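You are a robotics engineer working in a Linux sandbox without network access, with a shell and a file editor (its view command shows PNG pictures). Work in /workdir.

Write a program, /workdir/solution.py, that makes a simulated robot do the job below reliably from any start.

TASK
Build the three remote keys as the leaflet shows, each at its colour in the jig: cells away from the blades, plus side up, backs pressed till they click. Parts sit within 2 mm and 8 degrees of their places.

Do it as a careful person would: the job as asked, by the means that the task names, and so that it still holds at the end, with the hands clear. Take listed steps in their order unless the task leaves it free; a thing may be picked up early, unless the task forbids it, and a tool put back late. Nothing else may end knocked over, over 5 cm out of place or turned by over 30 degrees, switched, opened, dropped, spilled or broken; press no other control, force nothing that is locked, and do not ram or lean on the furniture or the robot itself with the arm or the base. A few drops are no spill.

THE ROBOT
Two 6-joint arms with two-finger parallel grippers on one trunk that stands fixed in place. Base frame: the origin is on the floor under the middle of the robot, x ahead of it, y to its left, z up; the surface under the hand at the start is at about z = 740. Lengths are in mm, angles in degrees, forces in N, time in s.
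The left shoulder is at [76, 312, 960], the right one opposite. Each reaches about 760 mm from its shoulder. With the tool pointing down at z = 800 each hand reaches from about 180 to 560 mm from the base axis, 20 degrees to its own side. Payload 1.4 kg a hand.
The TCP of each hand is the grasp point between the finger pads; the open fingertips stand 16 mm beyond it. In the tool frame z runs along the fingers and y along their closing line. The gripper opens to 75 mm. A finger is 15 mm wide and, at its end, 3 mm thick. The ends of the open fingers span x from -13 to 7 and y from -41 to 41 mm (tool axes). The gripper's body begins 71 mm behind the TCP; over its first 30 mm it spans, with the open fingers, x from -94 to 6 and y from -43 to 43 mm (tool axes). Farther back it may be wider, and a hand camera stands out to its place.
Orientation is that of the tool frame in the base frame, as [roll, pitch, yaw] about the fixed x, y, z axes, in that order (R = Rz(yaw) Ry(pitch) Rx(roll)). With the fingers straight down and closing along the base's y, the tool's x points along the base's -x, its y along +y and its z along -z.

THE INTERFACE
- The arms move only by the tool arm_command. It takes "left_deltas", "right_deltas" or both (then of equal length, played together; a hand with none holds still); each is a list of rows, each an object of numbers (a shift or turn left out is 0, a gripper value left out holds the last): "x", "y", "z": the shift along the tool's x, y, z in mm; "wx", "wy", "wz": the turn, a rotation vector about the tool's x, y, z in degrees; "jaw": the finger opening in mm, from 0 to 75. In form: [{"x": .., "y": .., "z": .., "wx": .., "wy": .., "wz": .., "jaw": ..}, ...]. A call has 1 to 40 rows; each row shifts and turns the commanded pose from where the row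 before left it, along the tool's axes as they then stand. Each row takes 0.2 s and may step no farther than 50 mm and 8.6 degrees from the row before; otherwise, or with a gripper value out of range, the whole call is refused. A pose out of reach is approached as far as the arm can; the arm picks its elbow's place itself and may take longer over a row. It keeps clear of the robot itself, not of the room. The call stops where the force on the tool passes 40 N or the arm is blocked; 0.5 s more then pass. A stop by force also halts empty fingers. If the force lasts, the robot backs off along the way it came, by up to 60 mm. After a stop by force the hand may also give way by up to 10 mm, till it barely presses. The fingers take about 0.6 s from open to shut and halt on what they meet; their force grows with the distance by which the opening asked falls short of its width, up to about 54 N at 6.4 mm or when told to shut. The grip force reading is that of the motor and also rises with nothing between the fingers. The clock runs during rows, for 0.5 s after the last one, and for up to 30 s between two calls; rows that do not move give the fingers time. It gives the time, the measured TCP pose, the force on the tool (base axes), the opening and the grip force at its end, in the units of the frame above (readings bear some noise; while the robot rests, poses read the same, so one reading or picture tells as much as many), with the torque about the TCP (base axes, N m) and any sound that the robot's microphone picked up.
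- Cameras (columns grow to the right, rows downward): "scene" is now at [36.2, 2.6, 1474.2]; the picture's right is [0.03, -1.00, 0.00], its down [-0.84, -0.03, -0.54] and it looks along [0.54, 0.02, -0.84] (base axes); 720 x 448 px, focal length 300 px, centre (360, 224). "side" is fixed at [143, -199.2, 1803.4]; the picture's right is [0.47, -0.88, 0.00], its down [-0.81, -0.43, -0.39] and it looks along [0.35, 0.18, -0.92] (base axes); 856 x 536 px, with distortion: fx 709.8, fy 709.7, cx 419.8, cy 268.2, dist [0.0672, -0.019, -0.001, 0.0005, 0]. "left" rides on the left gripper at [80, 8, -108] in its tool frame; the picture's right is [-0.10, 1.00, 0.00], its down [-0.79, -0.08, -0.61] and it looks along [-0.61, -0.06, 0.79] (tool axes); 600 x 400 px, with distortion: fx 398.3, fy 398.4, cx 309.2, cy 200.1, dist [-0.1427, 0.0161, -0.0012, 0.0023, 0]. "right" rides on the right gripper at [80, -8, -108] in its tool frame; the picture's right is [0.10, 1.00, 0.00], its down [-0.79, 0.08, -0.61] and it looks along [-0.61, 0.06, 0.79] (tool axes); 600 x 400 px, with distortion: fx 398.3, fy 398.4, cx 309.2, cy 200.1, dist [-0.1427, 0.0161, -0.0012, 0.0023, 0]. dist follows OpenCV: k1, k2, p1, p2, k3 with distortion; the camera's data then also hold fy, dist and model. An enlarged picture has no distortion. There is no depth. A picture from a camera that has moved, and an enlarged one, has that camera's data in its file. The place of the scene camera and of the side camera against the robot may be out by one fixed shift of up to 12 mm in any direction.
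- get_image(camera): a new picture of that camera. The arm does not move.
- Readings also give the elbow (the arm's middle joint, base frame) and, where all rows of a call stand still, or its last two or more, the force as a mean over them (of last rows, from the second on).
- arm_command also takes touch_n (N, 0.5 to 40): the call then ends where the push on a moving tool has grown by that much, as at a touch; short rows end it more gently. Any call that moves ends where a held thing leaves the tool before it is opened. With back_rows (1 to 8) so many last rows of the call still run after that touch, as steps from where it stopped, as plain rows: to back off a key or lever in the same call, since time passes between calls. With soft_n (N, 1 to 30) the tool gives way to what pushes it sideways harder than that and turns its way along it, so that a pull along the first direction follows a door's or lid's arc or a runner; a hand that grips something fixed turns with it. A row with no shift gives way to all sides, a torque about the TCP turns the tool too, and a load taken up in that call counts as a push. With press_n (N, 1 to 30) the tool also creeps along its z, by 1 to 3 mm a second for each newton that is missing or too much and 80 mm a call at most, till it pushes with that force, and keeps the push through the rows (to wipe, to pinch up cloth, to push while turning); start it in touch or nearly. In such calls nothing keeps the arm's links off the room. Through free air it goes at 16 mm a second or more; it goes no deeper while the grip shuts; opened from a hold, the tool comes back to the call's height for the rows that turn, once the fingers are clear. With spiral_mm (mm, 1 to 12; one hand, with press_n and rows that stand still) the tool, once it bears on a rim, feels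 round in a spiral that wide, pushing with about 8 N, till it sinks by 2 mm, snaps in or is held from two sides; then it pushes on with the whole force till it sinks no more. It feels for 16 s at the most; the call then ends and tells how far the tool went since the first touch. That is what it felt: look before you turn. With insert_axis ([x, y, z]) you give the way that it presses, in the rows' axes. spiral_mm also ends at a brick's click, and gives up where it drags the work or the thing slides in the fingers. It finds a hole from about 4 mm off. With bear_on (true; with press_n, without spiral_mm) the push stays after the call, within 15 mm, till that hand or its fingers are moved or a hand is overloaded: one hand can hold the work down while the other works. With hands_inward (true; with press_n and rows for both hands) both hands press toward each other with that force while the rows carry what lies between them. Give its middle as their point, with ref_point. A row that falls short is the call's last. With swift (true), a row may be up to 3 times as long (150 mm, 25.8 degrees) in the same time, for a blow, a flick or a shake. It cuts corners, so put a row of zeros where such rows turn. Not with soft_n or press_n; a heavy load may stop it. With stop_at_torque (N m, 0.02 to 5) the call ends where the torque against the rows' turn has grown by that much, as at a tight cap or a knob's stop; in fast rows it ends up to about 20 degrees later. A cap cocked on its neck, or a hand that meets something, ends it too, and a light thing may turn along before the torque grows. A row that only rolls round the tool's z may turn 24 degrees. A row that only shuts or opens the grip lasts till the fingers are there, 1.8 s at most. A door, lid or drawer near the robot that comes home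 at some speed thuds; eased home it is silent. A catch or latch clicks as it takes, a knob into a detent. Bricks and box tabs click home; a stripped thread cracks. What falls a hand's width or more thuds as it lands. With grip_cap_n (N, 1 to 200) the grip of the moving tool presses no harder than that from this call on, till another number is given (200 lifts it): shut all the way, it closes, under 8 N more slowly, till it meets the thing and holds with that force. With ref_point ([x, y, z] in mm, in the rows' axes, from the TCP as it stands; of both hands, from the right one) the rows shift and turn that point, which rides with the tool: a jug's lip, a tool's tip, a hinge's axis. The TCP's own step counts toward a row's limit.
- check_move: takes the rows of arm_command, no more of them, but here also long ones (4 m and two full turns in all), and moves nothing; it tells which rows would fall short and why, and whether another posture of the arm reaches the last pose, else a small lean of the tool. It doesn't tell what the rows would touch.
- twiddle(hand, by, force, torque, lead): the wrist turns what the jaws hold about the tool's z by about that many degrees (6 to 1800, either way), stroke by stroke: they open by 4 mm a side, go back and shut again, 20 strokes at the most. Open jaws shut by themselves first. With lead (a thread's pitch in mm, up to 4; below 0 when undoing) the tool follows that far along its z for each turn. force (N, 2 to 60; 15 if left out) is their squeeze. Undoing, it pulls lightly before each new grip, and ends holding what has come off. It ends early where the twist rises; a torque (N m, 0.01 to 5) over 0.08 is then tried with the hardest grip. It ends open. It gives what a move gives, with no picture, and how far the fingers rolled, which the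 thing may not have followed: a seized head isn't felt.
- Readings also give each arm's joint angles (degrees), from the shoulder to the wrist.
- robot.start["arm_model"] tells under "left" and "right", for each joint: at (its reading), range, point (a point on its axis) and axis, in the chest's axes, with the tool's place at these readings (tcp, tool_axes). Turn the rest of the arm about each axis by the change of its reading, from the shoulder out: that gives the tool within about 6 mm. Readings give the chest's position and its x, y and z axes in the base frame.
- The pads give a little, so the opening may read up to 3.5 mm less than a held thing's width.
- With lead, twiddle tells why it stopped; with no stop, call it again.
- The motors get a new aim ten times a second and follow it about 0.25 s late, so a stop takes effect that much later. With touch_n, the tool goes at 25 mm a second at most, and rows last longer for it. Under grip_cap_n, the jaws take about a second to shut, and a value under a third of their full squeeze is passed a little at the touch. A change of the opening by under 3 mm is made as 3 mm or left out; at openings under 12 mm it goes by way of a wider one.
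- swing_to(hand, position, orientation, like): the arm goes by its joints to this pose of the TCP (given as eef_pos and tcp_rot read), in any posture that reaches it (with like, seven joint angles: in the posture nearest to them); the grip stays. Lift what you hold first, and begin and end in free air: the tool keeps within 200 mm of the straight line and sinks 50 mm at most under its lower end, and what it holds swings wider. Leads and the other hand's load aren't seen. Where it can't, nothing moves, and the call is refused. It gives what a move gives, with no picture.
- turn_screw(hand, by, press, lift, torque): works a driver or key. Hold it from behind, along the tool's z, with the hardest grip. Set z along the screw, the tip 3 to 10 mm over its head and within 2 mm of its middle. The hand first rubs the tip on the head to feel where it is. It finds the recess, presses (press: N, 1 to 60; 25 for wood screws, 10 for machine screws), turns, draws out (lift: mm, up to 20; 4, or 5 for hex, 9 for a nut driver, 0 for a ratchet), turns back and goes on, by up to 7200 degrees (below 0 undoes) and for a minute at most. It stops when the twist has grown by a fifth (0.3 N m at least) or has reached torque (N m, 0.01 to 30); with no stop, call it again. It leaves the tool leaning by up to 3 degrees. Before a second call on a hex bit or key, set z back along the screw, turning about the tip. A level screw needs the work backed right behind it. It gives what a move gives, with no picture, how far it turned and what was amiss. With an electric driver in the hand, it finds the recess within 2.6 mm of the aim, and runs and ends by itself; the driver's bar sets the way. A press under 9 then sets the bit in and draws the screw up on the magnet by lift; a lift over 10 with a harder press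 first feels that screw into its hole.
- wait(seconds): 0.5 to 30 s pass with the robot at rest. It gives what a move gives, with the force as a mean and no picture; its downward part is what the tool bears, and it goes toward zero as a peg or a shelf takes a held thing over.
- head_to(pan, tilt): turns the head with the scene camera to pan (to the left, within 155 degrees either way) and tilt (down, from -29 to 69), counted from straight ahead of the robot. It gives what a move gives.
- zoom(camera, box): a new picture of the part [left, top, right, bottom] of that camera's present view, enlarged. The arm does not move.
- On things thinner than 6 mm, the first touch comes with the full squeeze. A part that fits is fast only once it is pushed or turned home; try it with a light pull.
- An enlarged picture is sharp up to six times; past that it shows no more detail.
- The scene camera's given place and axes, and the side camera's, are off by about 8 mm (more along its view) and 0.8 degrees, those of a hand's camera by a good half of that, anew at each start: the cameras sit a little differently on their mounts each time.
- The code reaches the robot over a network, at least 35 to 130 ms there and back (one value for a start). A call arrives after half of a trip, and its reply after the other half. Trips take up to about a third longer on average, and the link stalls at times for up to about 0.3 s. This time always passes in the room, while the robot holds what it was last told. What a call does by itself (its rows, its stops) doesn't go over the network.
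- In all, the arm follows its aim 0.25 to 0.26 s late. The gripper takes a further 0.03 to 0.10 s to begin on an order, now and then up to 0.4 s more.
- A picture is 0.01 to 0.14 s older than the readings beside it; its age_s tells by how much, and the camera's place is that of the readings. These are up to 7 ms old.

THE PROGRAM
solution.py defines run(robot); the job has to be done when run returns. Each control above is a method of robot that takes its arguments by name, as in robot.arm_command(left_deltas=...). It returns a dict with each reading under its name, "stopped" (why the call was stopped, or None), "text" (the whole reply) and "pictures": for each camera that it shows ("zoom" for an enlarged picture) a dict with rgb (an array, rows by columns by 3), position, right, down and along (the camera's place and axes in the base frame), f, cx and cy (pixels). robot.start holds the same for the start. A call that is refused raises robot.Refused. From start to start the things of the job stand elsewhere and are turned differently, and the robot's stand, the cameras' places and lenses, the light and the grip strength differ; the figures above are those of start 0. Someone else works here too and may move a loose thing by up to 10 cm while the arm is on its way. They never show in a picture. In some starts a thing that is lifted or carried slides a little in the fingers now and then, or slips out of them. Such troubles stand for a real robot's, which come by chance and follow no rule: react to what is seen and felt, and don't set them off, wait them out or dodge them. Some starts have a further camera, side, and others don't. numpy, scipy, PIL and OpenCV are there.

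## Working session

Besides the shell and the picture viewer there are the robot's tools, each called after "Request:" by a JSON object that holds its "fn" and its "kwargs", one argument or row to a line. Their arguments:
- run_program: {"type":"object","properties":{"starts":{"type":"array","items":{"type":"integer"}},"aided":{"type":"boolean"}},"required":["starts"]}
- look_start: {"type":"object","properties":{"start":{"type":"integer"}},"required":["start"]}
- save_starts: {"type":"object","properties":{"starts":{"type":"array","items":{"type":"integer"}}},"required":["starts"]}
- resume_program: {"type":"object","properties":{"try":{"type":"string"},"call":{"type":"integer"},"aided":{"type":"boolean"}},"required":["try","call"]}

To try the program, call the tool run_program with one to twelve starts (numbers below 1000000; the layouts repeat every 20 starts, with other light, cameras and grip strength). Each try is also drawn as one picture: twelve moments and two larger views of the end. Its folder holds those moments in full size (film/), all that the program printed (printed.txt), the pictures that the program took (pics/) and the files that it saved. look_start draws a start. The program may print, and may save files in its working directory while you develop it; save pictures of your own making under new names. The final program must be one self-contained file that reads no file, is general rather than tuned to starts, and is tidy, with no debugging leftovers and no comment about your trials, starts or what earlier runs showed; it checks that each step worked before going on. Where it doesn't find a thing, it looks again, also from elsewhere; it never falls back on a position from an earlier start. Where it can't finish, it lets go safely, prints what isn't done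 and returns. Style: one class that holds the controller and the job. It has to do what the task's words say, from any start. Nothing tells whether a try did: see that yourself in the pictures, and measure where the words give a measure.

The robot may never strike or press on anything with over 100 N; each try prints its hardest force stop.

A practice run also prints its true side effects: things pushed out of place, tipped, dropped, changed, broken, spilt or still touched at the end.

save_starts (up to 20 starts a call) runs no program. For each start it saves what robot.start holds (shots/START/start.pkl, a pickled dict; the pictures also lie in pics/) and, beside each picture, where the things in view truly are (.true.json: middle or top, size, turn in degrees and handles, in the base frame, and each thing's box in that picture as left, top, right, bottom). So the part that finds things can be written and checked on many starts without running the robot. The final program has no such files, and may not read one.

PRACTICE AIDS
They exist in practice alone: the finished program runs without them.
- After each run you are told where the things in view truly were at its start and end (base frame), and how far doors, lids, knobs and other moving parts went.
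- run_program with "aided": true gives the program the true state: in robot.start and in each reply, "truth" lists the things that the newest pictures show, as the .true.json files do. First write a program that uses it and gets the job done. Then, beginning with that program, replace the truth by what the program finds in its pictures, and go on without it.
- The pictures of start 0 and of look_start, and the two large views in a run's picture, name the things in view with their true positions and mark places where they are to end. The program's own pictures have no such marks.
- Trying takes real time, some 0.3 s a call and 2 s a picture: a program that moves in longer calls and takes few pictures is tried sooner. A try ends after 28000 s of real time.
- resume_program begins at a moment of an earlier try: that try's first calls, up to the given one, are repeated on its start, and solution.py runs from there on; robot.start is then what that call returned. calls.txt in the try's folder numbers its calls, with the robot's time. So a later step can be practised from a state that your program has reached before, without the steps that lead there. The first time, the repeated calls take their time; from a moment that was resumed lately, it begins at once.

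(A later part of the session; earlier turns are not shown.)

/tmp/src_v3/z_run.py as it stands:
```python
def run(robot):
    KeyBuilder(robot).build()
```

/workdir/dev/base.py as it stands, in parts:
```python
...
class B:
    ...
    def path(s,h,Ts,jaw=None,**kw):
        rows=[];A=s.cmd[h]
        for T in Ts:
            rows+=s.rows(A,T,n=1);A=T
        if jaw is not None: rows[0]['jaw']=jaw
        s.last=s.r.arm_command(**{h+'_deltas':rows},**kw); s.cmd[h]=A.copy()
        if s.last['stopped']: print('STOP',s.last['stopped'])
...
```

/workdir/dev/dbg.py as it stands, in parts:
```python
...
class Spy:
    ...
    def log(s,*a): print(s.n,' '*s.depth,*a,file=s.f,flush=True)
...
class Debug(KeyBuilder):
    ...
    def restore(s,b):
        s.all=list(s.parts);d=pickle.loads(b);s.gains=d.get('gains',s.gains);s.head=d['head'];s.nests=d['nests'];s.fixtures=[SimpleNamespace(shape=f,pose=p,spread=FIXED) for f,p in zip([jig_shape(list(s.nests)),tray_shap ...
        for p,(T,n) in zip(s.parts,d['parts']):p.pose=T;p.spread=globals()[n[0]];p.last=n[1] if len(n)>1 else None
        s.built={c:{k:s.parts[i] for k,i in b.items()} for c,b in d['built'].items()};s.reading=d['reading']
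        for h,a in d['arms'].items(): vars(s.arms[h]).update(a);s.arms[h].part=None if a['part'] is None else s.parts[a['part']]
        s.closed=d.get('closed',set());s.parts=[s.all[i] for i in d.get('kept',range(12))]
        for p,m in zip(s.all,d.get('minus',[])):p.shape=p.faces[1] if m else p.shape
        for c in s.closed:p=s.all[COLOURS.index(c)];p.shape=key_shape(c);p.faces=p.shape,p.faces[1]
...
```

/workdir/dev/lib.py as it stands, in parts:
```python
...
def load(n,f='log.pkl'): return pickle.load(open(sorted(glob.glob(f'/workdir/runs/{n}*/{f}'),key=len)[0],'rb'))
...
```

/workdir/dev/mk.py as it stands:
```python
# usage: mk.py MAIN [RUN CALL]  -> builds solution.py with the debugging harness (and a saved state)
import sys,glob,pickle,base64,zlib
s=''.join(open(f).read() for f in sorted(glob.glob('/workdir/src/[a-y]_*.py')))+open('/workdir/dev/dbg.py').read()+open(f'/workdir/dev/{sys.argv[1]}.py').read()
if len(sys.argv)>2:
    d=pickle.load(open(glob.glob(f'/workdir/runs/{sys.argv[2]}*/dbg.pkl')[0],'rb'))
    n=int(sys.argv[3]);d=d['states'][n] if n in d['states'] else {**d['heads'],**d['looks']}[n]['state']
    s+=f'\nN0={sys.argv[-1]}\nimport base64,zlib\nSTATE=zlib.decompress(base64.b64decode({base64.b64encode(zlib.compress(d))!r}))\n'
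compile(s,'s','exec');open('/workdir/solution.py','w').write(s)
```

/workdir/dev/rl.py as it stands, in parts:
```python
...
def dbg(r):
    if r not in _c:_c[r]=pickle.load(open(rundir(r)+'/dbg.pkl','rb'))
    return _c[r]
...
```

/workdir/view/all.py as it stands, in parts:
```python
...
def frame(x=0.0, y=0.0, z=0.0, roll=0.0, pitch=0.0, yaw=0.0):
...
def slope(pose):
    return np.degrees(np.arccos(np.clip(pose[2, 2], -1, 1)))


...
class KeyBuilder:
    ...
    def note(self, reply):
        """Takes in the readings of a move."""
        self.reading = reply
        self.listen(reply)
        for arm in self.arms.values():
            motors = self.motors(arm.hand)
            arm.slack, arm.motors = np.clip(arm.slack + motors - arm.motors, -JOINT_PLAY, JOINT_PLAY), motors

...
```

```bash
cd /workdir && grep -l "heard: pop" runs/0[345]*/log.txt; grep -c "heard: snap" runs/0[345]*/log.txt | awk -F: '{s+=$2}END{print s" snaps"}'; dev/lg 057_start150 1058 1146 "held\|tucked\|jaw\|pressed\|SOUND\|SEATED" | cut -c1-150; cd dev; export OMP_NUM_THREADS=1; cat > q3.py <<'E'
from rl import *
for r,a,b in (('057_start150',1076,1086),('056_start157',1047,1058)):
  for n,x,aim in dbg(r)['calls']:
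    if a<n<b: print(n,x['right_eef_pos'],x['right_tcp_rot'],x['right_ft_force'],x['right_wrist_torque'],x['right_opening'],x.get('heard'))
E
python3 q3.py
```

```text
runs/031_start39/log.txt
runs/036_start63/log.txt
runs/038_start42/log.txt
runs/056_start157/log.txt
runs/057_start150/log.txt
279 snaps
1060 jaw 64.5 67.2 23.2
1062 look r cam 0.83/67/1 jump 0.6 0.7 held 0.75 [-7.4 0 -18.6 39.6 0.1 90.1] at [638.2 -457.4 787.2 -0.8 -0.2 105.6]
1064 look r cam 0.79/454/1 jump 2.1 0.5 held 0.69 [-6.5 -0.3 -19.7 38.8 2.4 88.8] at [521.1 -95.9 795.4 -0.9 0.8 173.5]
1066 look r cam 0.71/516/1 jump 0.8 0.2 held 0.77 [-6.5 -0.3 -19.7 38.9 2.4 88.7] at [521.3 -83.9 770.0 0.5 -0.2 174.9]
1069 look r cam 0.69/472/2 jump 0.6 0.1 held 0.69 [-6.5 -0.3 -19.8 39.7 2.4 88.7] at [522.6 -82.6 763.5 -0.8 0.6 175.4]
1072 look r cam 0.68/472/2 jump 0.8 0 held 0.74 [-6.6 -0.3 -19.8 40.1 2.3 88.7] at [523.8 -82.0 761.9 -1.6 0.9 175.4]
1078 tucked 2.5 [-2.6 -1.8 1.3]
1080 jaw 60.0 66.9 58.3
1081 SOUND heard: snap ['stopped', 'text', 'time', 'chest position', 'chest axes', 'head pan, tilt', 'heard', 'truth', 'pictures']
1081 pressed 8 [0.9 -0.1 7.3]
1083 look r cam 0.68/447/2 jump 0.9 0.1 held 0.77 [-6.4 -0.3 -19.7 40.4 2.2 88.7] at [522.1 -84.2 759.8 -0.1 0.1 175.3]
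1084 SOUND heard: pop ['stopped', 'text', 'time', 'chest position', 'chest axes', 'head pan, tilt', 'heard', 'truth', 'pictures']
1084 jaw 80.0 75.0 0.0
1117 jaw 34.5 37.3 23.1
1119 look r cam 0.87/608/1 jump 0.8 0.1 held 0.88 [-3.6 0 -20.0 0.2 -15.0 179.9] at [523.0 -83.1 790.3 -0.4 1.3 177.0]
1121 look r cam 0.85/650/1 jump 1.0 0.1 held 0.87 [-3.6 0.1 -19.9 0.2 -15.0 179.9] at [517.9 -82.7 796.5 -0.2 0.1 175.5]
1123 look r cam 0.86/525/1 jump 0.9 0.1 held 0.83 [-3.7 0 -19.9 0.2 -15.1 179.9] at [519.7 -83.2 767.3 0.3 -0.6 175.5]
1127 look r cam 0.86/488/1 jump 0.6 0.1 held 0.84 [-3.7 0 -19.9 0.2 -15.1 179.9] at [523.3 -82.2 764.2 -1.9 0.8 175.7]
1129 look r cam 0.84/471/1 jump 0.9 0.1 held 0.82 [-3.6 0 -19.9 0.2 -15.2 179.8] at [522.4 -82.6 759.9 -1.8 0.8 175.6]
1135 tucked 2.5 [-1.3 -2.1 0.7]
1137 jaw 30.0 36.8 58.1
1140 SOUND heard: snap ['stopped', 'text', 'time', 'chest position', 'chest axes', 'head pan, tilt', 'heard', 'truth', 'pictures']
1140 pressed 14 [1.5 1.3 14.3]
1142 look r cam 0.87/446/1 jump 1.7 0.2 held 0.71 [-3.7 0 -19.9 0.2 -15.2 179.8] at [522.6 -83.8 758.1 0.1 0.3 175.5]
1143 jaw 50.0 49.9 0.1
1146 SEATED? shell [-0.4 -0.8 0.3 0 0.6] flat [-0.3 -0.6 -0.0] 0.92 0.91
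1077 [527.6, -85.2, 781.1] [-178.6, 42.6, -90.9] [1.0, 1.8, 3.9] [-0.01, -0.01, 0.0] 67.2 None
1078 [527.8, -85.4, 781.2] [-178.5, 42.7, -90.9] [0.9, 1.5, 2.6] [0.04, 0.02, -0.05] 67.2 None
1079 [528.4, -82.3, 780.4] [-179.7, 41.2, -91.4] [-3.6, -0.5, 4.0] [0.17, -0.08, 0.02] 67.2 None
1080 [528.6, -82.1, 780.3] [-179.7, 41.0, -91.6] [-1.5, 0.2, 6.3] [0.1, -0.02, 0.0] 66.9 None
1081 [529.7, -82.4, 779.8] [-179.5, 41.1, -91.6] [0.9, -0.1, 7.3] [0.1, -0.03, -0.03] 66.9 snap
1082 [531.1, -82.6, 782.0] [-179.2, 41.6, -91.4] [2.2, 0.3, 1.7] [-0.04, -0.03, -0.05] 66.9 None
1084 [530.2, -83.5, 780.5] [-179.2, 40.9, -91.5] [1.3, 0.4, 0.5] [0.01, -0.05, 0.02] 75.0 pop
1085 [533.5, -95.1, 812.5] [-178.4, 41.1, -91.3] [1.4, 0.9, -2.7] [-0.03, -0.02, -0.05] 75.0 None
1048 [495.0, 52.7, 767.6] [178.6, 46.6, -176.4] [-1.1, -2.3, 6.4] [0.12, -0.09, 0.02] 37.2 None
1049 [494.9, 52.8, 767.8] [178.6, 46.6, -176.5] [-0.2, -1.7, 5.7] [0.11, -0.08, 0.04] 36.9 None
1050 [495.0, 52.9, 767.5] [178.3, 46.5, -176.6] [1.0, 1.9, 5.7] [-0.07, -0.1, -0.04] 36.9 None
1051 [494.5, 52.0, 765.8] [178.5, 46.3, -176.4] [-0.6, 0.3, 10.7] [0.0, -0.13, -0.02] 36.9 None
1052 [493.3, 51.3, 764.8] [178.9, 46.1, -176.0] [1.1, 0.7, 12.3] [0.07, -0.26, -0.01] 36.9 None
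1053 [492.4, 51.1, 763.4] [179.1, 46.0, -175.8] [2.5, 1.4, 14.3] [-0.03, -0.31, -0.08] 36.9 snap
1054 [496.4, 54.0, 768.3] [178.0, 47.1, -176.9] [0.5, -0.4, 2.9] [0.04, -0.05, -0.01] 36.9 None
1056 [494.0, 50.9, 765.9] [179.1, 46.2, -176.2] [-0.2, -0.5, 0.0] [0.07, -0.1, -0.03] 50.2 pop
1057 [479.3, 51.4, 800.1] [178.7, 46.6, -176.3] [3.6, 4.5, -2.6] [0.05, -0.04, 0.04] 50.2 None
```

```bash
cd /workdir/dev; export OMP_NUM_THREADS=1; cat > q3.py <<'E'
from rl import *
import re
rows=[]
for r in sorted(glob.glob('/workdir/runs/0[345]*')):
    if not os.path.exists(r+'/dbg.pkl'):continue
    L=open(r+'/log.txt').read().split('\n');d=pickle.load(open(r+'/dbg.pkl','rb'));C=[(n,x) for n,x,*_ in d['calls']]
    for i,(n,x) in enumerate(C):
        if 'snap' in str(x.get('heard')) and i+3<len(C):
            h='left' if x['left_gripper_force']>10 else 'right';j=i
            while j+1<len(C) and C[j][1][h+'_gripper_force']>10:j+=1
            if j==i or j-i>3: 
                if any('pop' in str(c.get('heard')) for _,c in C[i:i+8]):print('odd',r,n)
                continue
            P=[np.array(C[a][1][h+'_eef_pos']) for a in (i,j-1,j)];pop=[a-j for a in range(i,min(j+3,len(C))) if 'pop' in str(C[a][1].get('heard'))]
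            z=[float(re.findall(r'at \[\S+ \S+ (\S+)',l)[0]) for l in L if l.startswith(f'{C[j][0]-1} ') and ' at [' in l]
            rows.append((r[14:],n,round(180-slope(frame(0,0,0,*x[h+'_tcp_rot']))),x[h+'_opening'],(P[1]-P[0]).round(1),(P[2]-P[1]).round(1),z,C[j-1][1][h+'_ft_force'],pop))
print(len(rows))
for w in rows:
    if w[-1] or w[2]>=40 or (w[6] and w[6][0]>759.3):print(*w)
print(np.histogram([w[2] for w in rows],range(0,55,5)))
E
python3 q3.py
```

```text
odd /workdir/runs/036_start63 598
275
031_start33 609 40 36.6 [ 3.1 -0.5  3.7] [-0.5  0.9  0. ] [] [4.1, 3.6, 0.2] []
031_start34 576 41 67.0 [3.9 3.9 5.5] [-0.2  0.1  0. ] [] [5.2, 2.1, -0.9] []
031_start39 681 41 67.2 [1.1 2.5 4.8] [ 0.8 -0.9  0.1] [] [-3.2, -1.6, 1.1] [-1]
032_start45 670 19 67.2 [0.5 1.6 4.2] [-0.5 -1.9 -2.1] [760.1] [4.4, 2.7, -0.2] []
035_start46 877 41 37.0 [ 3.3 -1.7  3.4] [-2.8 -1.3 -2.3] [758.5] [-1.2, -1.3, 3.1] []
036_start60 493 42 66.9 [1.4 1.5 2.8] [-3.2 -3.6 -2.9] [758.8] [0.1, 0.2, 3.9] []
036_start63 618 42 67.0 [-0.5  3.   3.1] [-0.1 -1.7 -1.5] [759.6] [1.1, 1.0, 1.0] []
036_start66 461 41 36.9 [ 2.5 -0.6  3.1] [-1.9 -1.3 -1.9] [758.7] [-0.9, -1.9, 3.5] []
036_start69 733 42 37.0 [ 3.6 -1.2  3.4] [-2.6 -0.5 -1.7] [758.2] [-2.0, -2.0, 2.8] []
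037_start70 615 46 66.9 [0.8 2.1 3.3] [-0.6 -1.1 -0.9] [759.2] [0.4, 0.6, 1.2] []
037_start72 642 40 66.9 [1.3 1.8 2.3] [-1.  -0.7 -0.7] [758.8] [5.3, 2.0, 0.8] []
037_start74 645 44 67.0 [-0.1  3.   2.1] [-1.7 -3.3 -3.8] [758.9] [1.5, 1.1, 2.1] []
037_start74 701 40 36.8 [4.7 0.6 4.6] [-4.   3.1 -3.4] [758.5] [2.1, -1.0, 1.3] []
037_start76 559 41 37.0 [ 2.  -0.2  2.7] [0.  0.  0.1] [758.6] [-1.7, -1.5, 3.1] []
037_start76 623 40 37.0 [2.  1.3 3.4] [ 0.2 -0.3 -0.2] [758.5] [0.9, 0.8, 1.8] []
037_start79 601 41 67.1 [0.4 1.8 3.2] [-0.2  0.1 -0.2] [759.7] [2.0, 0.4, 0.3] []
038_start42 718 54 36.9 [3.1 0.3 6. ] [ 0.4 -0.6 -0.7] [759.6] [0.1, -0.9, 0.7] [0]
038_start50 1103 47 66.8 [0.7 1.6 2.9] [ 0.2 -2.6 -1.8] [758.9] [-1.1, -0.3, 3.1] []
038_start74 712 40 36.4 [4.2 0.3 4.1] [-2.  -0.4 -0.9] [758.5] [-3.0, 2.0, 0.9] []
039_start46 1160 40 37.0 [ 3.6 -0.7  4.2] [-1.  -0.2 -0.4] [758.8] [-2.7, -3.4, 2.2] []
040_start46 887 41 37.0 [1.7 0.3 3.5] [ 0.1 -0.3 -0.3] [758.8] [2.9, 3.6, 2.5] []
041_start86 519 41 37.0 [ 3.5 -1.3  3. ] [-1.2 -0.9 -0.7] [758.6] [-1.4, -0.9, 2.8] []
041_start94 607 40 37.1 [2.1 0.1 2.5] [-0.7  1.1 -0.5] [758.5] [-1.6, 0.8, 2.2] []
044_start110 624 45 67.0 [1.3 0.6 3.7] [-3.  -1.8 -4.6] [759.0] [4.9, 0.3, 1.6] []
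044_start112 536 40 67.0 [0.6 2.7 1.8] [ 0.2 -0.3 -0.3] [758.9] [2.8, 1.2, 2.9] []
044_start116 578 41 37.1 [4.  0.1 4.3] [-0.7  0.1 -0.6] [758.7] [2.1, 1.6, 1.0] []
044_start116 643 40 37.1 [3.3 0.6 3.7] [ 0.1 -0.2 -0.2] [758.2] [1.3, -0.3, 0.6] []
044_start119 645 42 67.0 [-0.6  1.9  2.7] [-1.6 -1.   0.1] [758.9] [-5.1, -1.8, 2.1] []
044_start124 611 40 37.0 [ 2.8 -0.7  2.4] [-0.4  0.4 -0.2] [758.3] [-1.2, -1.0, 1.4] []
044_start132 610 40 67.1 [1.3 1.  2.1] [-0.7 -1.8 -1.2] [758.9] [2.2, 0.8, 2.7] []
047_start119 545 42 67.1 [-0.1  1.6  3.1] [-2.8 -2.2 -0.7] [758.9] [-5.7, -2.9, 1.3] []
047_start119 599 41 67.1 [0.1 2.9 3.4] [-1.3 -1.  -2.6] [759.2] [-2.6, -0.8, 3.0] []
048_start129 684 42 37.0 [ 3.6 -1.3  3.2] [-0.1  0.4  0. ] [758.6] [-2.2, -1.4, 1.2] []
048_start130 601 46 66.9 [1.1 0.9 3.4] [-2.7 -1.4 -4. ] [759.1] [3.7, -0.7, 1.5] []
048_start136 856 40 36.9 [ 4.4 -0.7  3.8] [-0.3  0.5  0. ] [758.1] [-2.1, -2.1, 3.2] []
048_start139 566 41 66.9 [0.5 1.9 4.1] [ 0.5 -1.  -0.2] [758.9] [-2.5, -1.7, 2.1] []
048_start139 614 41 66.9 [0.4 1.2 1.9] [ 0.3 -0.3 -0.3] [759.1] [-1.7, 0.0, 3.2] []
048_start145 740 12 36.8 [2.1 0.1 4. ] [ 6.1  5.4 -7.2] [759.4] [4.0, 2.8, 3.8] []
048_start146 504 41 37.0 [ 3.2 -0.8  3.2] [-0.9 -0.3 -0.5] [758.6] [-1.5, -2.7, 3.1] []
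049_start143 624 43 67.0 [2.  1.7 3.5] [-0.8 -1.6 -1.1] [758.8] [5.3, 1.8, 2.5] []
049_start149 750 40 36.8 [ 4.1 -0.2  4.3] [-3.2 -1.  -2.2] [758.4] [1.8, 0.3, 0.3] []
053_start136 878 41 37.2 [1.6 0.1 2.4] [0.2 0.5 0.5] [758.7] [-2.2, -2.3, 2.5] []
055_start156 641 40 37.1 [ 4.5 -0.5  3.9] [-1.   0.5 -0.4] [758.6] [-1.6, -1.6, 2.3] []
055_start156 715 40 37.1 [3.7 0.5 3.5] [-0.1 -0.1 -0.1] [758.4] [-0.2, -0.1, 2.6] []
056_start140 1216 43 67.1 [0.6 2.  3.6] [ 0.7 -0.4 -0.1] [758.8] [-2.4, 0.2, 1.6] []
056_start144 861 51 67.1 [0.5 2.4 3.7] [0.5 0.1 0.3] [759.3] [7.1, 4.8, 0.7] []
056_start154 1156 40 37.0 [ 1.2 -0.9  2.7] [-0.7  0.6 -0.2] [758.9] [-2.0, 0.0, 3.4] []
056_start157 1053 46 36.9 [4.  2.9 4.9] [-2.4 -3.1 -2.4] [759.5] [0.5, -0.4, 2.9] [0]
057_start150 1081 41 66.9 [ 1.4 -0.2  2.2] [-0.9 -0.9 -1.5] [759.8] [2.2, 0.3, 1.7] [0]
057_start154 962 40 37.0 [ 2.5 -0.4  3.2] [-1.2  1.4 -1.1] [758.4] [2.5, -2.5, 0.6] []
(array([10, 48, 27, 40, 23, 12, 17, 50, 41,  5]), array([ 0,  5, 10, 15, 20, 25, 30, 35, 40, 45, 50]))
```

```bash
cd /workdir; cat > dev/mp.py <<'E'
# mp.py RUN SNAPCALL VARIANT : release experiment
import sys,glob,pickle,subprocess
r,n,v=sys.argv[1],int(sys.argv[2]),sys.argv[3]
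d=pickle.load(open(f'/workdir/runs/{r}/dbg.pkl','rb'));aims={h:a.tolist() for h,a in [c for c in d['calls'] if c[0]==n][0][2].items()}
open('/workdir/dev/m6.py','w').write(f'''
def main(k):
    k.restore(STATE);k.note(k.robot.start)
    for h,a in {aims}.items():k.arms[h].aim=np.array(a)
    arm=[a for a in k.arms.values() if a.part][0];h=arm.hand;pt=arm.hold[:,3]
    {v}
    print(k.robot.start[h+'_eef_pos'])
    for n,x,_ in k.robot.calls:print(n,x[h+'_eef_pos'],x[h+'_ft_force'],x[h+'_opening'],x.get('heard'))
''')
subprocess.run(['python3','/workdir/dev/mk.py','m6',r,str(min(m for m in d['looks'] if m>n)),str(n)])
E
python3 dev/mp.py 057_start150 1081 "k.look(arm);print([(t['centre'],t['tilt']) for t in k.robot.truth if abs(t['centre'][1]+79)<9]);k.push(arm,[0,0,-2],pt);k.look(arm);print([(t['centre'],t['tilt']) for t in k.robot.truth if abs(t['centre'][1]+79)<9]);k.let_go(arm,12)"
```

```text
(no output)
```

Request:
{"fn": "resume_program", "kwargs": {
  "try": "057_start150",
  "call": 1081,
  "aided": true
}}

```text
start 150: the program ran to its end; ended at 1138 s after 5 calls; force stops 0; side effects: none; picture: runs/058_start150/film.png
truly, at the start (base frame, mm): key shell middle [541.0, 91.0, 759.0], turned -90.0 degrees; circuit board middle [495.0, -332.0, 759.0], turned -94.0 degrees; coin cell middle [639.0, 149.0, 757.0], turned -94.0 degrees; key shell middle [523.0, 33.0, 759.0], turned -96.0 degrees; circuit board middle [491.0, -396.0, 759.0], turned -94.0 degrees; coin cell middle [634.0, 103.0, 748.0], turned -85.0 degrees; key shell middle [549.0, 155.0, 759.0], turned -88.0 degrees; circuit board middle [493.0, -455.0, 759.0], turned -90.0 degrees; coin cell middle [633.0, 42.0, 748.0], turned -99.0 degrees; key back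 middle [708.0, -447.0, 744.0], turned 17.0 degrees; key back middle [600.0, -216.0, 756.0], turned 7.0 degrees; key back middle [581.0, -402.0, 754.0], turned -94.0 degrees
truly, at the end (base frame, mm): 
[]
[]
[529.8, -82.4, 779.9]
1083 [530.5, -82.0, 781.9] [-2.6, -0.9, 2.7] 66.9 None
1085 [530.0, -81.9, 781.6] [1.2, 0.2, 0.9] 75.0 pop
1086 [533.9, -93.1, 812.5] [1.6, 1.0, -1.8] 75.0 None
```

```bash
cd /workdir/dev; export OMP_NUM_THREADS=1; cat > q3.py <<'E'
from rl import *
for r,y,a,b in (('057_start150',-79,1060,1147),('057_start150',-228,960,1300),('056_start157',61,1030,1072)):
  d=dbg(r);last=None
  for n,L in sorted({**d['looks'],**d['heads']}.items()):
    if a<n<b and L['truth']:
        o=[(t['name'][-5:],t['centre'],t['tilt']) for t in L['truth'] if abs(t['centre'][1]-y)<9 and t['centre'][0]<570]
        if o and o!=last:print(n,o)
        last=o or last
  print()
E
python3 q3.py | sed 's/\.0//g'
```

```text
1163 [('shell', [543, -229, 756], 0), ('board', [523, -227, 759], 0), (' cell', [508, -226, 760], 0)]
1251 [('shell', [543, -229, 756], 0), ('board', [523, -227, 759], 0), (' cell', [508, -226, 760], 0), (' back', [517, -227, 802], 0)]
1253 [('shell', [543, -229, 756], 0), ('board', [523, -227, 759], 0), (' cell', [508, -226, 760], 0), (' back', [521, -226, 776], 1)]
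1256 [('shell', [543, -229, 756], 0), ('board', [523, -227, 759], 0), (' cell', [508, -226, 760], 0), (' back', [523, -226, 771], 2)]
1259 [('shell', [542, -229, 756], 0), ('board', [522, -227, 759], 0), (' cell', [507, -226, 762], 4), (' back', [522, -227, 765], 2)]
1273 [('shell', [542, -230, 756], 0), ('board', [522, -228, 759], 0), (' cell', [506, -227, 762], 2), (' back', [522, -228, 763], 0)]

1031 [('shell', [520, 62, 756], 0), ('board', [499, 60, 759], 0), (' cell', [484, 60, 760], 0), (' back', [482, 62, 797], 2)]
1033 [('shell', [520, 62, 756], 0), ('board', [499, 60, 759], 0), (' cell', [484, 60, 760], 0), (' back', [498, 59, 772], 2)]
1039 [('shell', [520, 62, 756], 0), ('board', [499, 60, 759], 0), (' cell', [484, 60, 760], 0), (' back', [502, 62, 770], 1)]
1043 [('shell', [520, 62, 756], 0), ('board', [500, 61, 759], 2), (' cell', [484, 60, 760], 2), (' back', [502, 62, 766], 2)]
1055 [('shell', [520, 62, 756], 0), ('board', [500, 61, 758], 0), (' cell', [485, 60, 760], 0), (' back', [500, 60, 764], 1)]
1067 [('shell', [520, 62, 756], 0), ('board', [500, 61, 759], 0), (' cell', [485, 60, 760], 0), (' back', [502, 62, 766], 2)]
```

```bash
cd /workdir; python3 dev/mp.py 057_start150 1081 "k.push(arm,[0,0,-6],pt);k.look(arm);k.let_go(arm,12)"
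```

```text
(no output)
```

Request:
{"fn": "resume_program", "kwargs": {
  "try": "057_start150",
  "call": 1081,
  "aided": true
}}

```text
start 150: the program ran to its end; ended at 1138 s after 4 calls; force stops 0; side effects: none; picture: runs/059_start150/film.png
truly, at the start (base frame, mm): key shell middle [541.0, 91.0, 759.0], turned -90.0 degrees; circuit board middle [495.0, -332.0, 759.0], turned -94.0 degrees; coin cell middle [639.0, 149.0, 757.0], turned -94.0 degrees; key shell middle [523.0, 33.0, 759.0], turned -96.0 degrees; circuit board middle [491.0, -396.0, 759.0], turned -94.0 degrees; coin cell middle [634.0, 103.0, 748.0], turned -85.0 degrees; key shell middle [549.0, 155.0, 759.0], turned -88.0 degrees; circuit board middle [493.0, -455.0, 759.0], turned -90.0 degrees; coin cell middle [633.0, 42.0, 748.0], turned -99.0 degrees; key back middle [708.0, -447.0, 744.0], turned 17.0 degrees; key back middle [600.0, -216.0, 756.0], turned 7.0 degrees; key back middle [581.0, -402.0, 754.0], turned -94.0 degrees
truly, at the end (base frame, mm): 
[529.8, -82.4, 779.9]
1082 [529.9, -82.3, 780.8] [2.8, -0.6, 5.0] 66.9 None
1084 [529.9, -86.6, 774.9] [-0.6, 0.0, 2.7] 75.0 pop
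1085 [533.5, -100.2, 812.7] [-1.2, 0.3, -1.7] 75.0 None
```

```bash
cd /workdir; python3 dev/mp.py 057_start150 1081 "k.push(arm,[0,0,-14],pt);k.push(arm,[0,0,-20],pt);k.push(arm,[0,0,-2],pt);k.look(arm);k.let_go(arm,12)"
```

```text
(no output)
```

Request:
{"fn": "resume_program", "kwargs": {
  "try": "057_start150",
  "call": 1081,
  "aided": true
}}

```text
start 150: the program ran to its end; ended at 1140 s after 6 calls; force stops 0; side effects: none; picture: runs/060_start150/film.png
truly, at the start (base frame, mm): key shell middle [541.0, 91.0, 759.0], turned -90.0 degrees; circuit board middle [495.0, -332.0, 759.0], turned -94.0 degrees; coin cell middle [639.0, 149.0, 757.0], turned -94.0 degrees; key shell middle [523.0, 33.0, 759.0], turned -96.0 degrees; circuit board middle [491.0, -396.0, 759.0], turned -94.0 degrees; coin cell middle [634.0, 103.0, 748.0], turned -85.0 degrees; key shell middle [549.0, 155.0, 759.0], turned -88.0 degrees; circuit board middle [493.0, -455.0, 759.0], turned -90.0 degrees; coin cell middle [633.0, 42.0, 748.0], turned -99.0 degrees; key back middle [708.0, -447.0, 744.0], turned 17.0 degrees; key back middle [600.0, -216.0, 756.0], turned 7.0 degrees; key back middle [581.0, -402.0, 754.0], turned -94.0 degrees
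truly, at the end (base frame, mm): 
[529.8, -82.4, 779.9]
1082 [529.1, -83.5, 778.1] [1.0, -0.5, 12.4] 66.9 None
1083 [528.5, -84.6, 776.2] [2.7, 0.3, 18.3] 66.9 None
1084 [531.0, -81.8, 781.7] [0.7, -0.2, 2.5] 66.9 None
1086 [529.6, -83.4, 779.4] [0.5, 0.5, 1.1] 75.0 None
1087 [531.6, -95.8, 810.6] [-0.5, 0.7, -1.7] 75.0 None
```

```bash
cd /workdir/dev; export OMP_NUM_THREADS=1; cat > q3.py <<'E'
from rl import *
tot=0
for r in sorted(glob.glob('/workdir/runs/0[345]*')):
    if not os.path.exists(r+'/dbg.pkl'):continue
    d=pickle.load(open(r+'/dbg.pkl','rb'));seen={};prev=None
    for n,L in sorted({**d['looks'],**d.get('heads',{})}.items()):
        T=L.get('truth') or []
        for c in T:
            for b in T:
                if 'cell' in c['name'] and 'back' in b['name'] and norm(np.subtract(c['centre'],b['centre'])[:2]+[15,0])<5 and 762<b['centre'][2]<773 and c['centre'][2]>758:
                    seen.setdefault(round(c['centre'][1]/10),[]).append((n,int(c['centre'][2]),c['tilt'],int(b['centre'][2]),b['tilt']))
    tot+=min(len(seen),3)
    for s in seen.values():
        if any(x[1]>760 or x[2]>2 for x in s):print(r[14:],s[:6])
print(tot)
E
python3 q3.py
```

```text
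031_start28 [(537, 760, 0, 769, 2), (539, 761, 9, 767, 2), (550, 760, 0, 763, 0), (555, 760, 0, 763, 0), (557, 760, 0, 763, 0), (559, 760, 0, 763, 0)]
031_start39 [(532, 760, 0, 768, 0), (537, 760, 0, 769, 1), (539, 760, 0, 768, 0), (611, 760, 0, 769, 2), (623, 760, 0, 768, 2), (625, 760, 5, 767, 2)]
032_start41 [(917, 760, 179, 769, 1), (920, 761, 176, 768, 0), (930, 761, 179, 764, 1), (934, 760, 179, 764, 1), (944, 760, 179, 764, 1)]
032_start45 [(653, 760, 0, 771, 1), (657, 760, 0, 771, 1), (659, 760, 0, 764, 1), (672, 762, 1, 765, 1), (676, 760, 0, 763, 0), (678, 760, 0, 763, 0)]
035_start43 [(786, 760, 0, 769, 2), (789, 761, 11, 766, 2), (802, 760, 1, 763, 1), (806, 760, 0, 763, 0), (816, 760, 0, 763, 0)]
036_start61 [(522, 760, 0, 770, 2), (525, 760, 4, 767, 2), (536, 760, 0, 763, 0), (540, 760, 0, 763, 0), (542, 760, 0, 763, 0), (544, 760, 0, 763, 0)]
036_start62 [(524, 760, 0, 770, 2), (527, 760, 4, 767, 2), (537, 760, 0, 763, 1), (541, 760, 0, 763, 0), (543, 760, 0, 763, 0), (545, 760, 0, 763, 0)]
036_start63 [(560, 760, 0, 769, 0), (580, 760, 0, 764, 1), (584, 760, 0, 767, 0), (587, 760, 0, 769, 0), (591, 760, 5, 767, 1), (600, 760, 0, 764, 1)]
036_start65 [(525, 761, 8, 769, 1), (528, 761, 8, 771, 2), (530, 760, 0, 766, 2), (540, 760, 0, 763, 0), (544, 760, 0, 763, 0), (546, 760, 0, 763, 0)]
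036_start69 [(612, 760, 0, 768, 2), (614, 760, 4, 767, 2), (625, 760, 0, 763, 0), (629, 760, 0, 763, 0), (631, 760, 0, 763, 0), (633, 760, 0, 763, 0)]
037_start68 [(545, 760, 0, 768, 2), (547, 760, 0, 769, 2), (549, 760, 4, 767, 2)]
037_start68 [(600, 760, 0, 770, 2), (603, 761, 11, 766, 2), (614, 760, 0, 763, 1), (618, 760, 0, 763, 0), (620, 760, 0, 763, 0), (622, 760, 0, 763, 0)]
037_start73 [(660, 760, 0, 768, 1), (669, 760, 0, 768, 2), (675, 760, 0, 769, 2), (678, 760, 3, 767, 2), (689, 760, 0, 763, 0), (693, 760, 0, 763, 0)]
037_start77 [(582, 760, 0, 770, 2), (584, 760, 0, 770, 2), (586, 761, 9, 766, 3), (598, 760, 1, 763, 1), (602, 760, 0, 763, 0), (604, 760, 0, 763, 0)]
038_start47 [(900, 760, 0, 770, 1), (902, 760, 4, 767, 1), (917, 760, 4, 766, 1), (921, 760, 0, 768, 0), (923, 760, 0, 767, 1), (935, 760, 0, 763, 0)]
040_start46 [(874, 760, 0, 768, 2), (877, 760, 3, 767, 3), (889, 760, 1, 763, 1), (893, 760, 0, 763, 0), (895, 760, 0, 763, 0), (897, 760, 0, 763, 0)]
044_start116 [(564, 760, 0, 769, 2), (568, 760, 3, 767, 2), (580, 760, 0, 763, 0), (584, 760, 0, 763, 0), (586, 760, 0, 763, 0), (589, 760, 0, 763, 0)]
044_start117 [(584, 760, 0, 771, 2), (586, 761, 11, 766, 2), (600, 762, 2, 763, 1), (604, 762, 2, 763, 0), (614, 762, 2, 763, 0)]
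044_start121 [(716, 760, 0, 771, 2), (722, 760, 0, 768, 1), (726, 760, 0, 769, 1), (729, 760, 4, 766, 1), (742, 760, 0, 763, 1), (746, 760, 0, 763, 1)]
044_start124 [(599, 760, 0, 769, 2), (601, 761, 10, 766, 2), (613, 760, 0, 763, 0), (617, 760, 0, 763, 0), (619, 760, 0, 763, 0), (621, 760, 0, 763, 0)]
048_start134 [(540, 760, 0, 769, 1), (546, 760, 0, 769, 1), (550, 761, 2, 765, 1), (560, 760, 1, 763, 1), (564, 760, 0, 763, 0), (567, 760, 0, 763, 0)]
048_start141 [(716, 760, 0, 769, 2), (719, 761, 8, 766, 2), (730, 760, 1, 763, 1), (734, 760, 0, 763, 0), (736, 760, 0, 763, 0), (738, 760, 0, 763, 0)]
048_start142 [(587, 760, 0, 769, 1), (590, 760, 0, 769, 1), (595, 760, 0, 770, 2), (598, 760, 0, 768, 2), (607, 761, 4, 765, 4), (611, 760, 0, 763, 0)]
048_start145 [(742, 761, 3, 764, 3), (746, 760, 0, 763, 0), (748, 760, 0, 763, 0), (750, 760, 0, 763, 0), (771, 760, 0, 763, 0), (784, 760, 0, 763, 0)]
049_start145 [(640, 760, 0, 772, 1), (643, 760, 0, 771, 2), (645, 761, 2, 766, 2), (656, 760, 4, 763, 0), (660, 760, 4, 763, 0), (662, 760, 4, 763, 0)]
049_start148 [(586, 760, 0, 770, 2), (590, 760, 3, 767, 2), (604, 760, 0, 763, 0), (608, 760, 0, 763, 0), (610, 760, 0, 763, 0), (612, 760, 0, 763, 0)]
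049_start148 [(631, 760, 5, 767, 1)]
053_start136 [(936, 760, 0, 768, 2), (940, 761, 9, 765, 2), (954, 761, 8, 765, 1), (958, 761, 9, 770, 2), (960, 761, 9, 766, 2), (972, 760, 1, 763, 1)]
053_start136 [(998, 760, 0, 771, 2), (1000, 760, 5, 767, 2), (1012, 760, 0, 763, 0), (1016, 760, 0, 763, 0), (1026, 760, 0, 763, 0)]
054_start155 [(659, 760, 0, 771, 2), (661, 761, 5, 767, 2), (673, 760, 0, 763, 0), (677, 760, 0, 763, 0), (680, 760, 0, 763, 0), (682, 760, 0, 763, 0)]
055_start156 [(627, 760, 0, 770, 2), (629, 761, 9, 767, 2), (643, 760, 0, 763, 0), (647, 760, 0, 763, 0), (649, 760, 0, 763, 0), (652, 760, 0, 763, 0)]
056_start140 [(1365, 760, 0, 770, 2), (1368, 760, 0, 770, 2), (1372, 760, 5, 767, 2), (1383, 760, 0, 763, 0), (1387, 760, 0, 763, 0), (1397, 760, 0, 763, 0)]
056_start152 [(994, 760, 0, 771, 2), (996, 760, 0, 770, 2), (1000, 760, 5, 767, 2), (1011, 760, 1, 764, 1), (1015, 760, 0, 763, 0), (1025, 760, 0, 763, 0)]
057_start148 [(885, 760, 0, 771, 2), (887, 760, 0, 770, 2), (891, 760, 4, 767, 2), (901, 760, 0, 763, 0), (905, 760, 0, 763, 0), (907, 760, 0, 763, 0)]
057_start150 [(1256, 760, 0, 771, 2), (1259, 762, 4, 765, 2), (1273, 762, 2, 763, 0), (1277, 762, 2, 763, 0), (1287, 762, 2, 763, 0)]
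276
```

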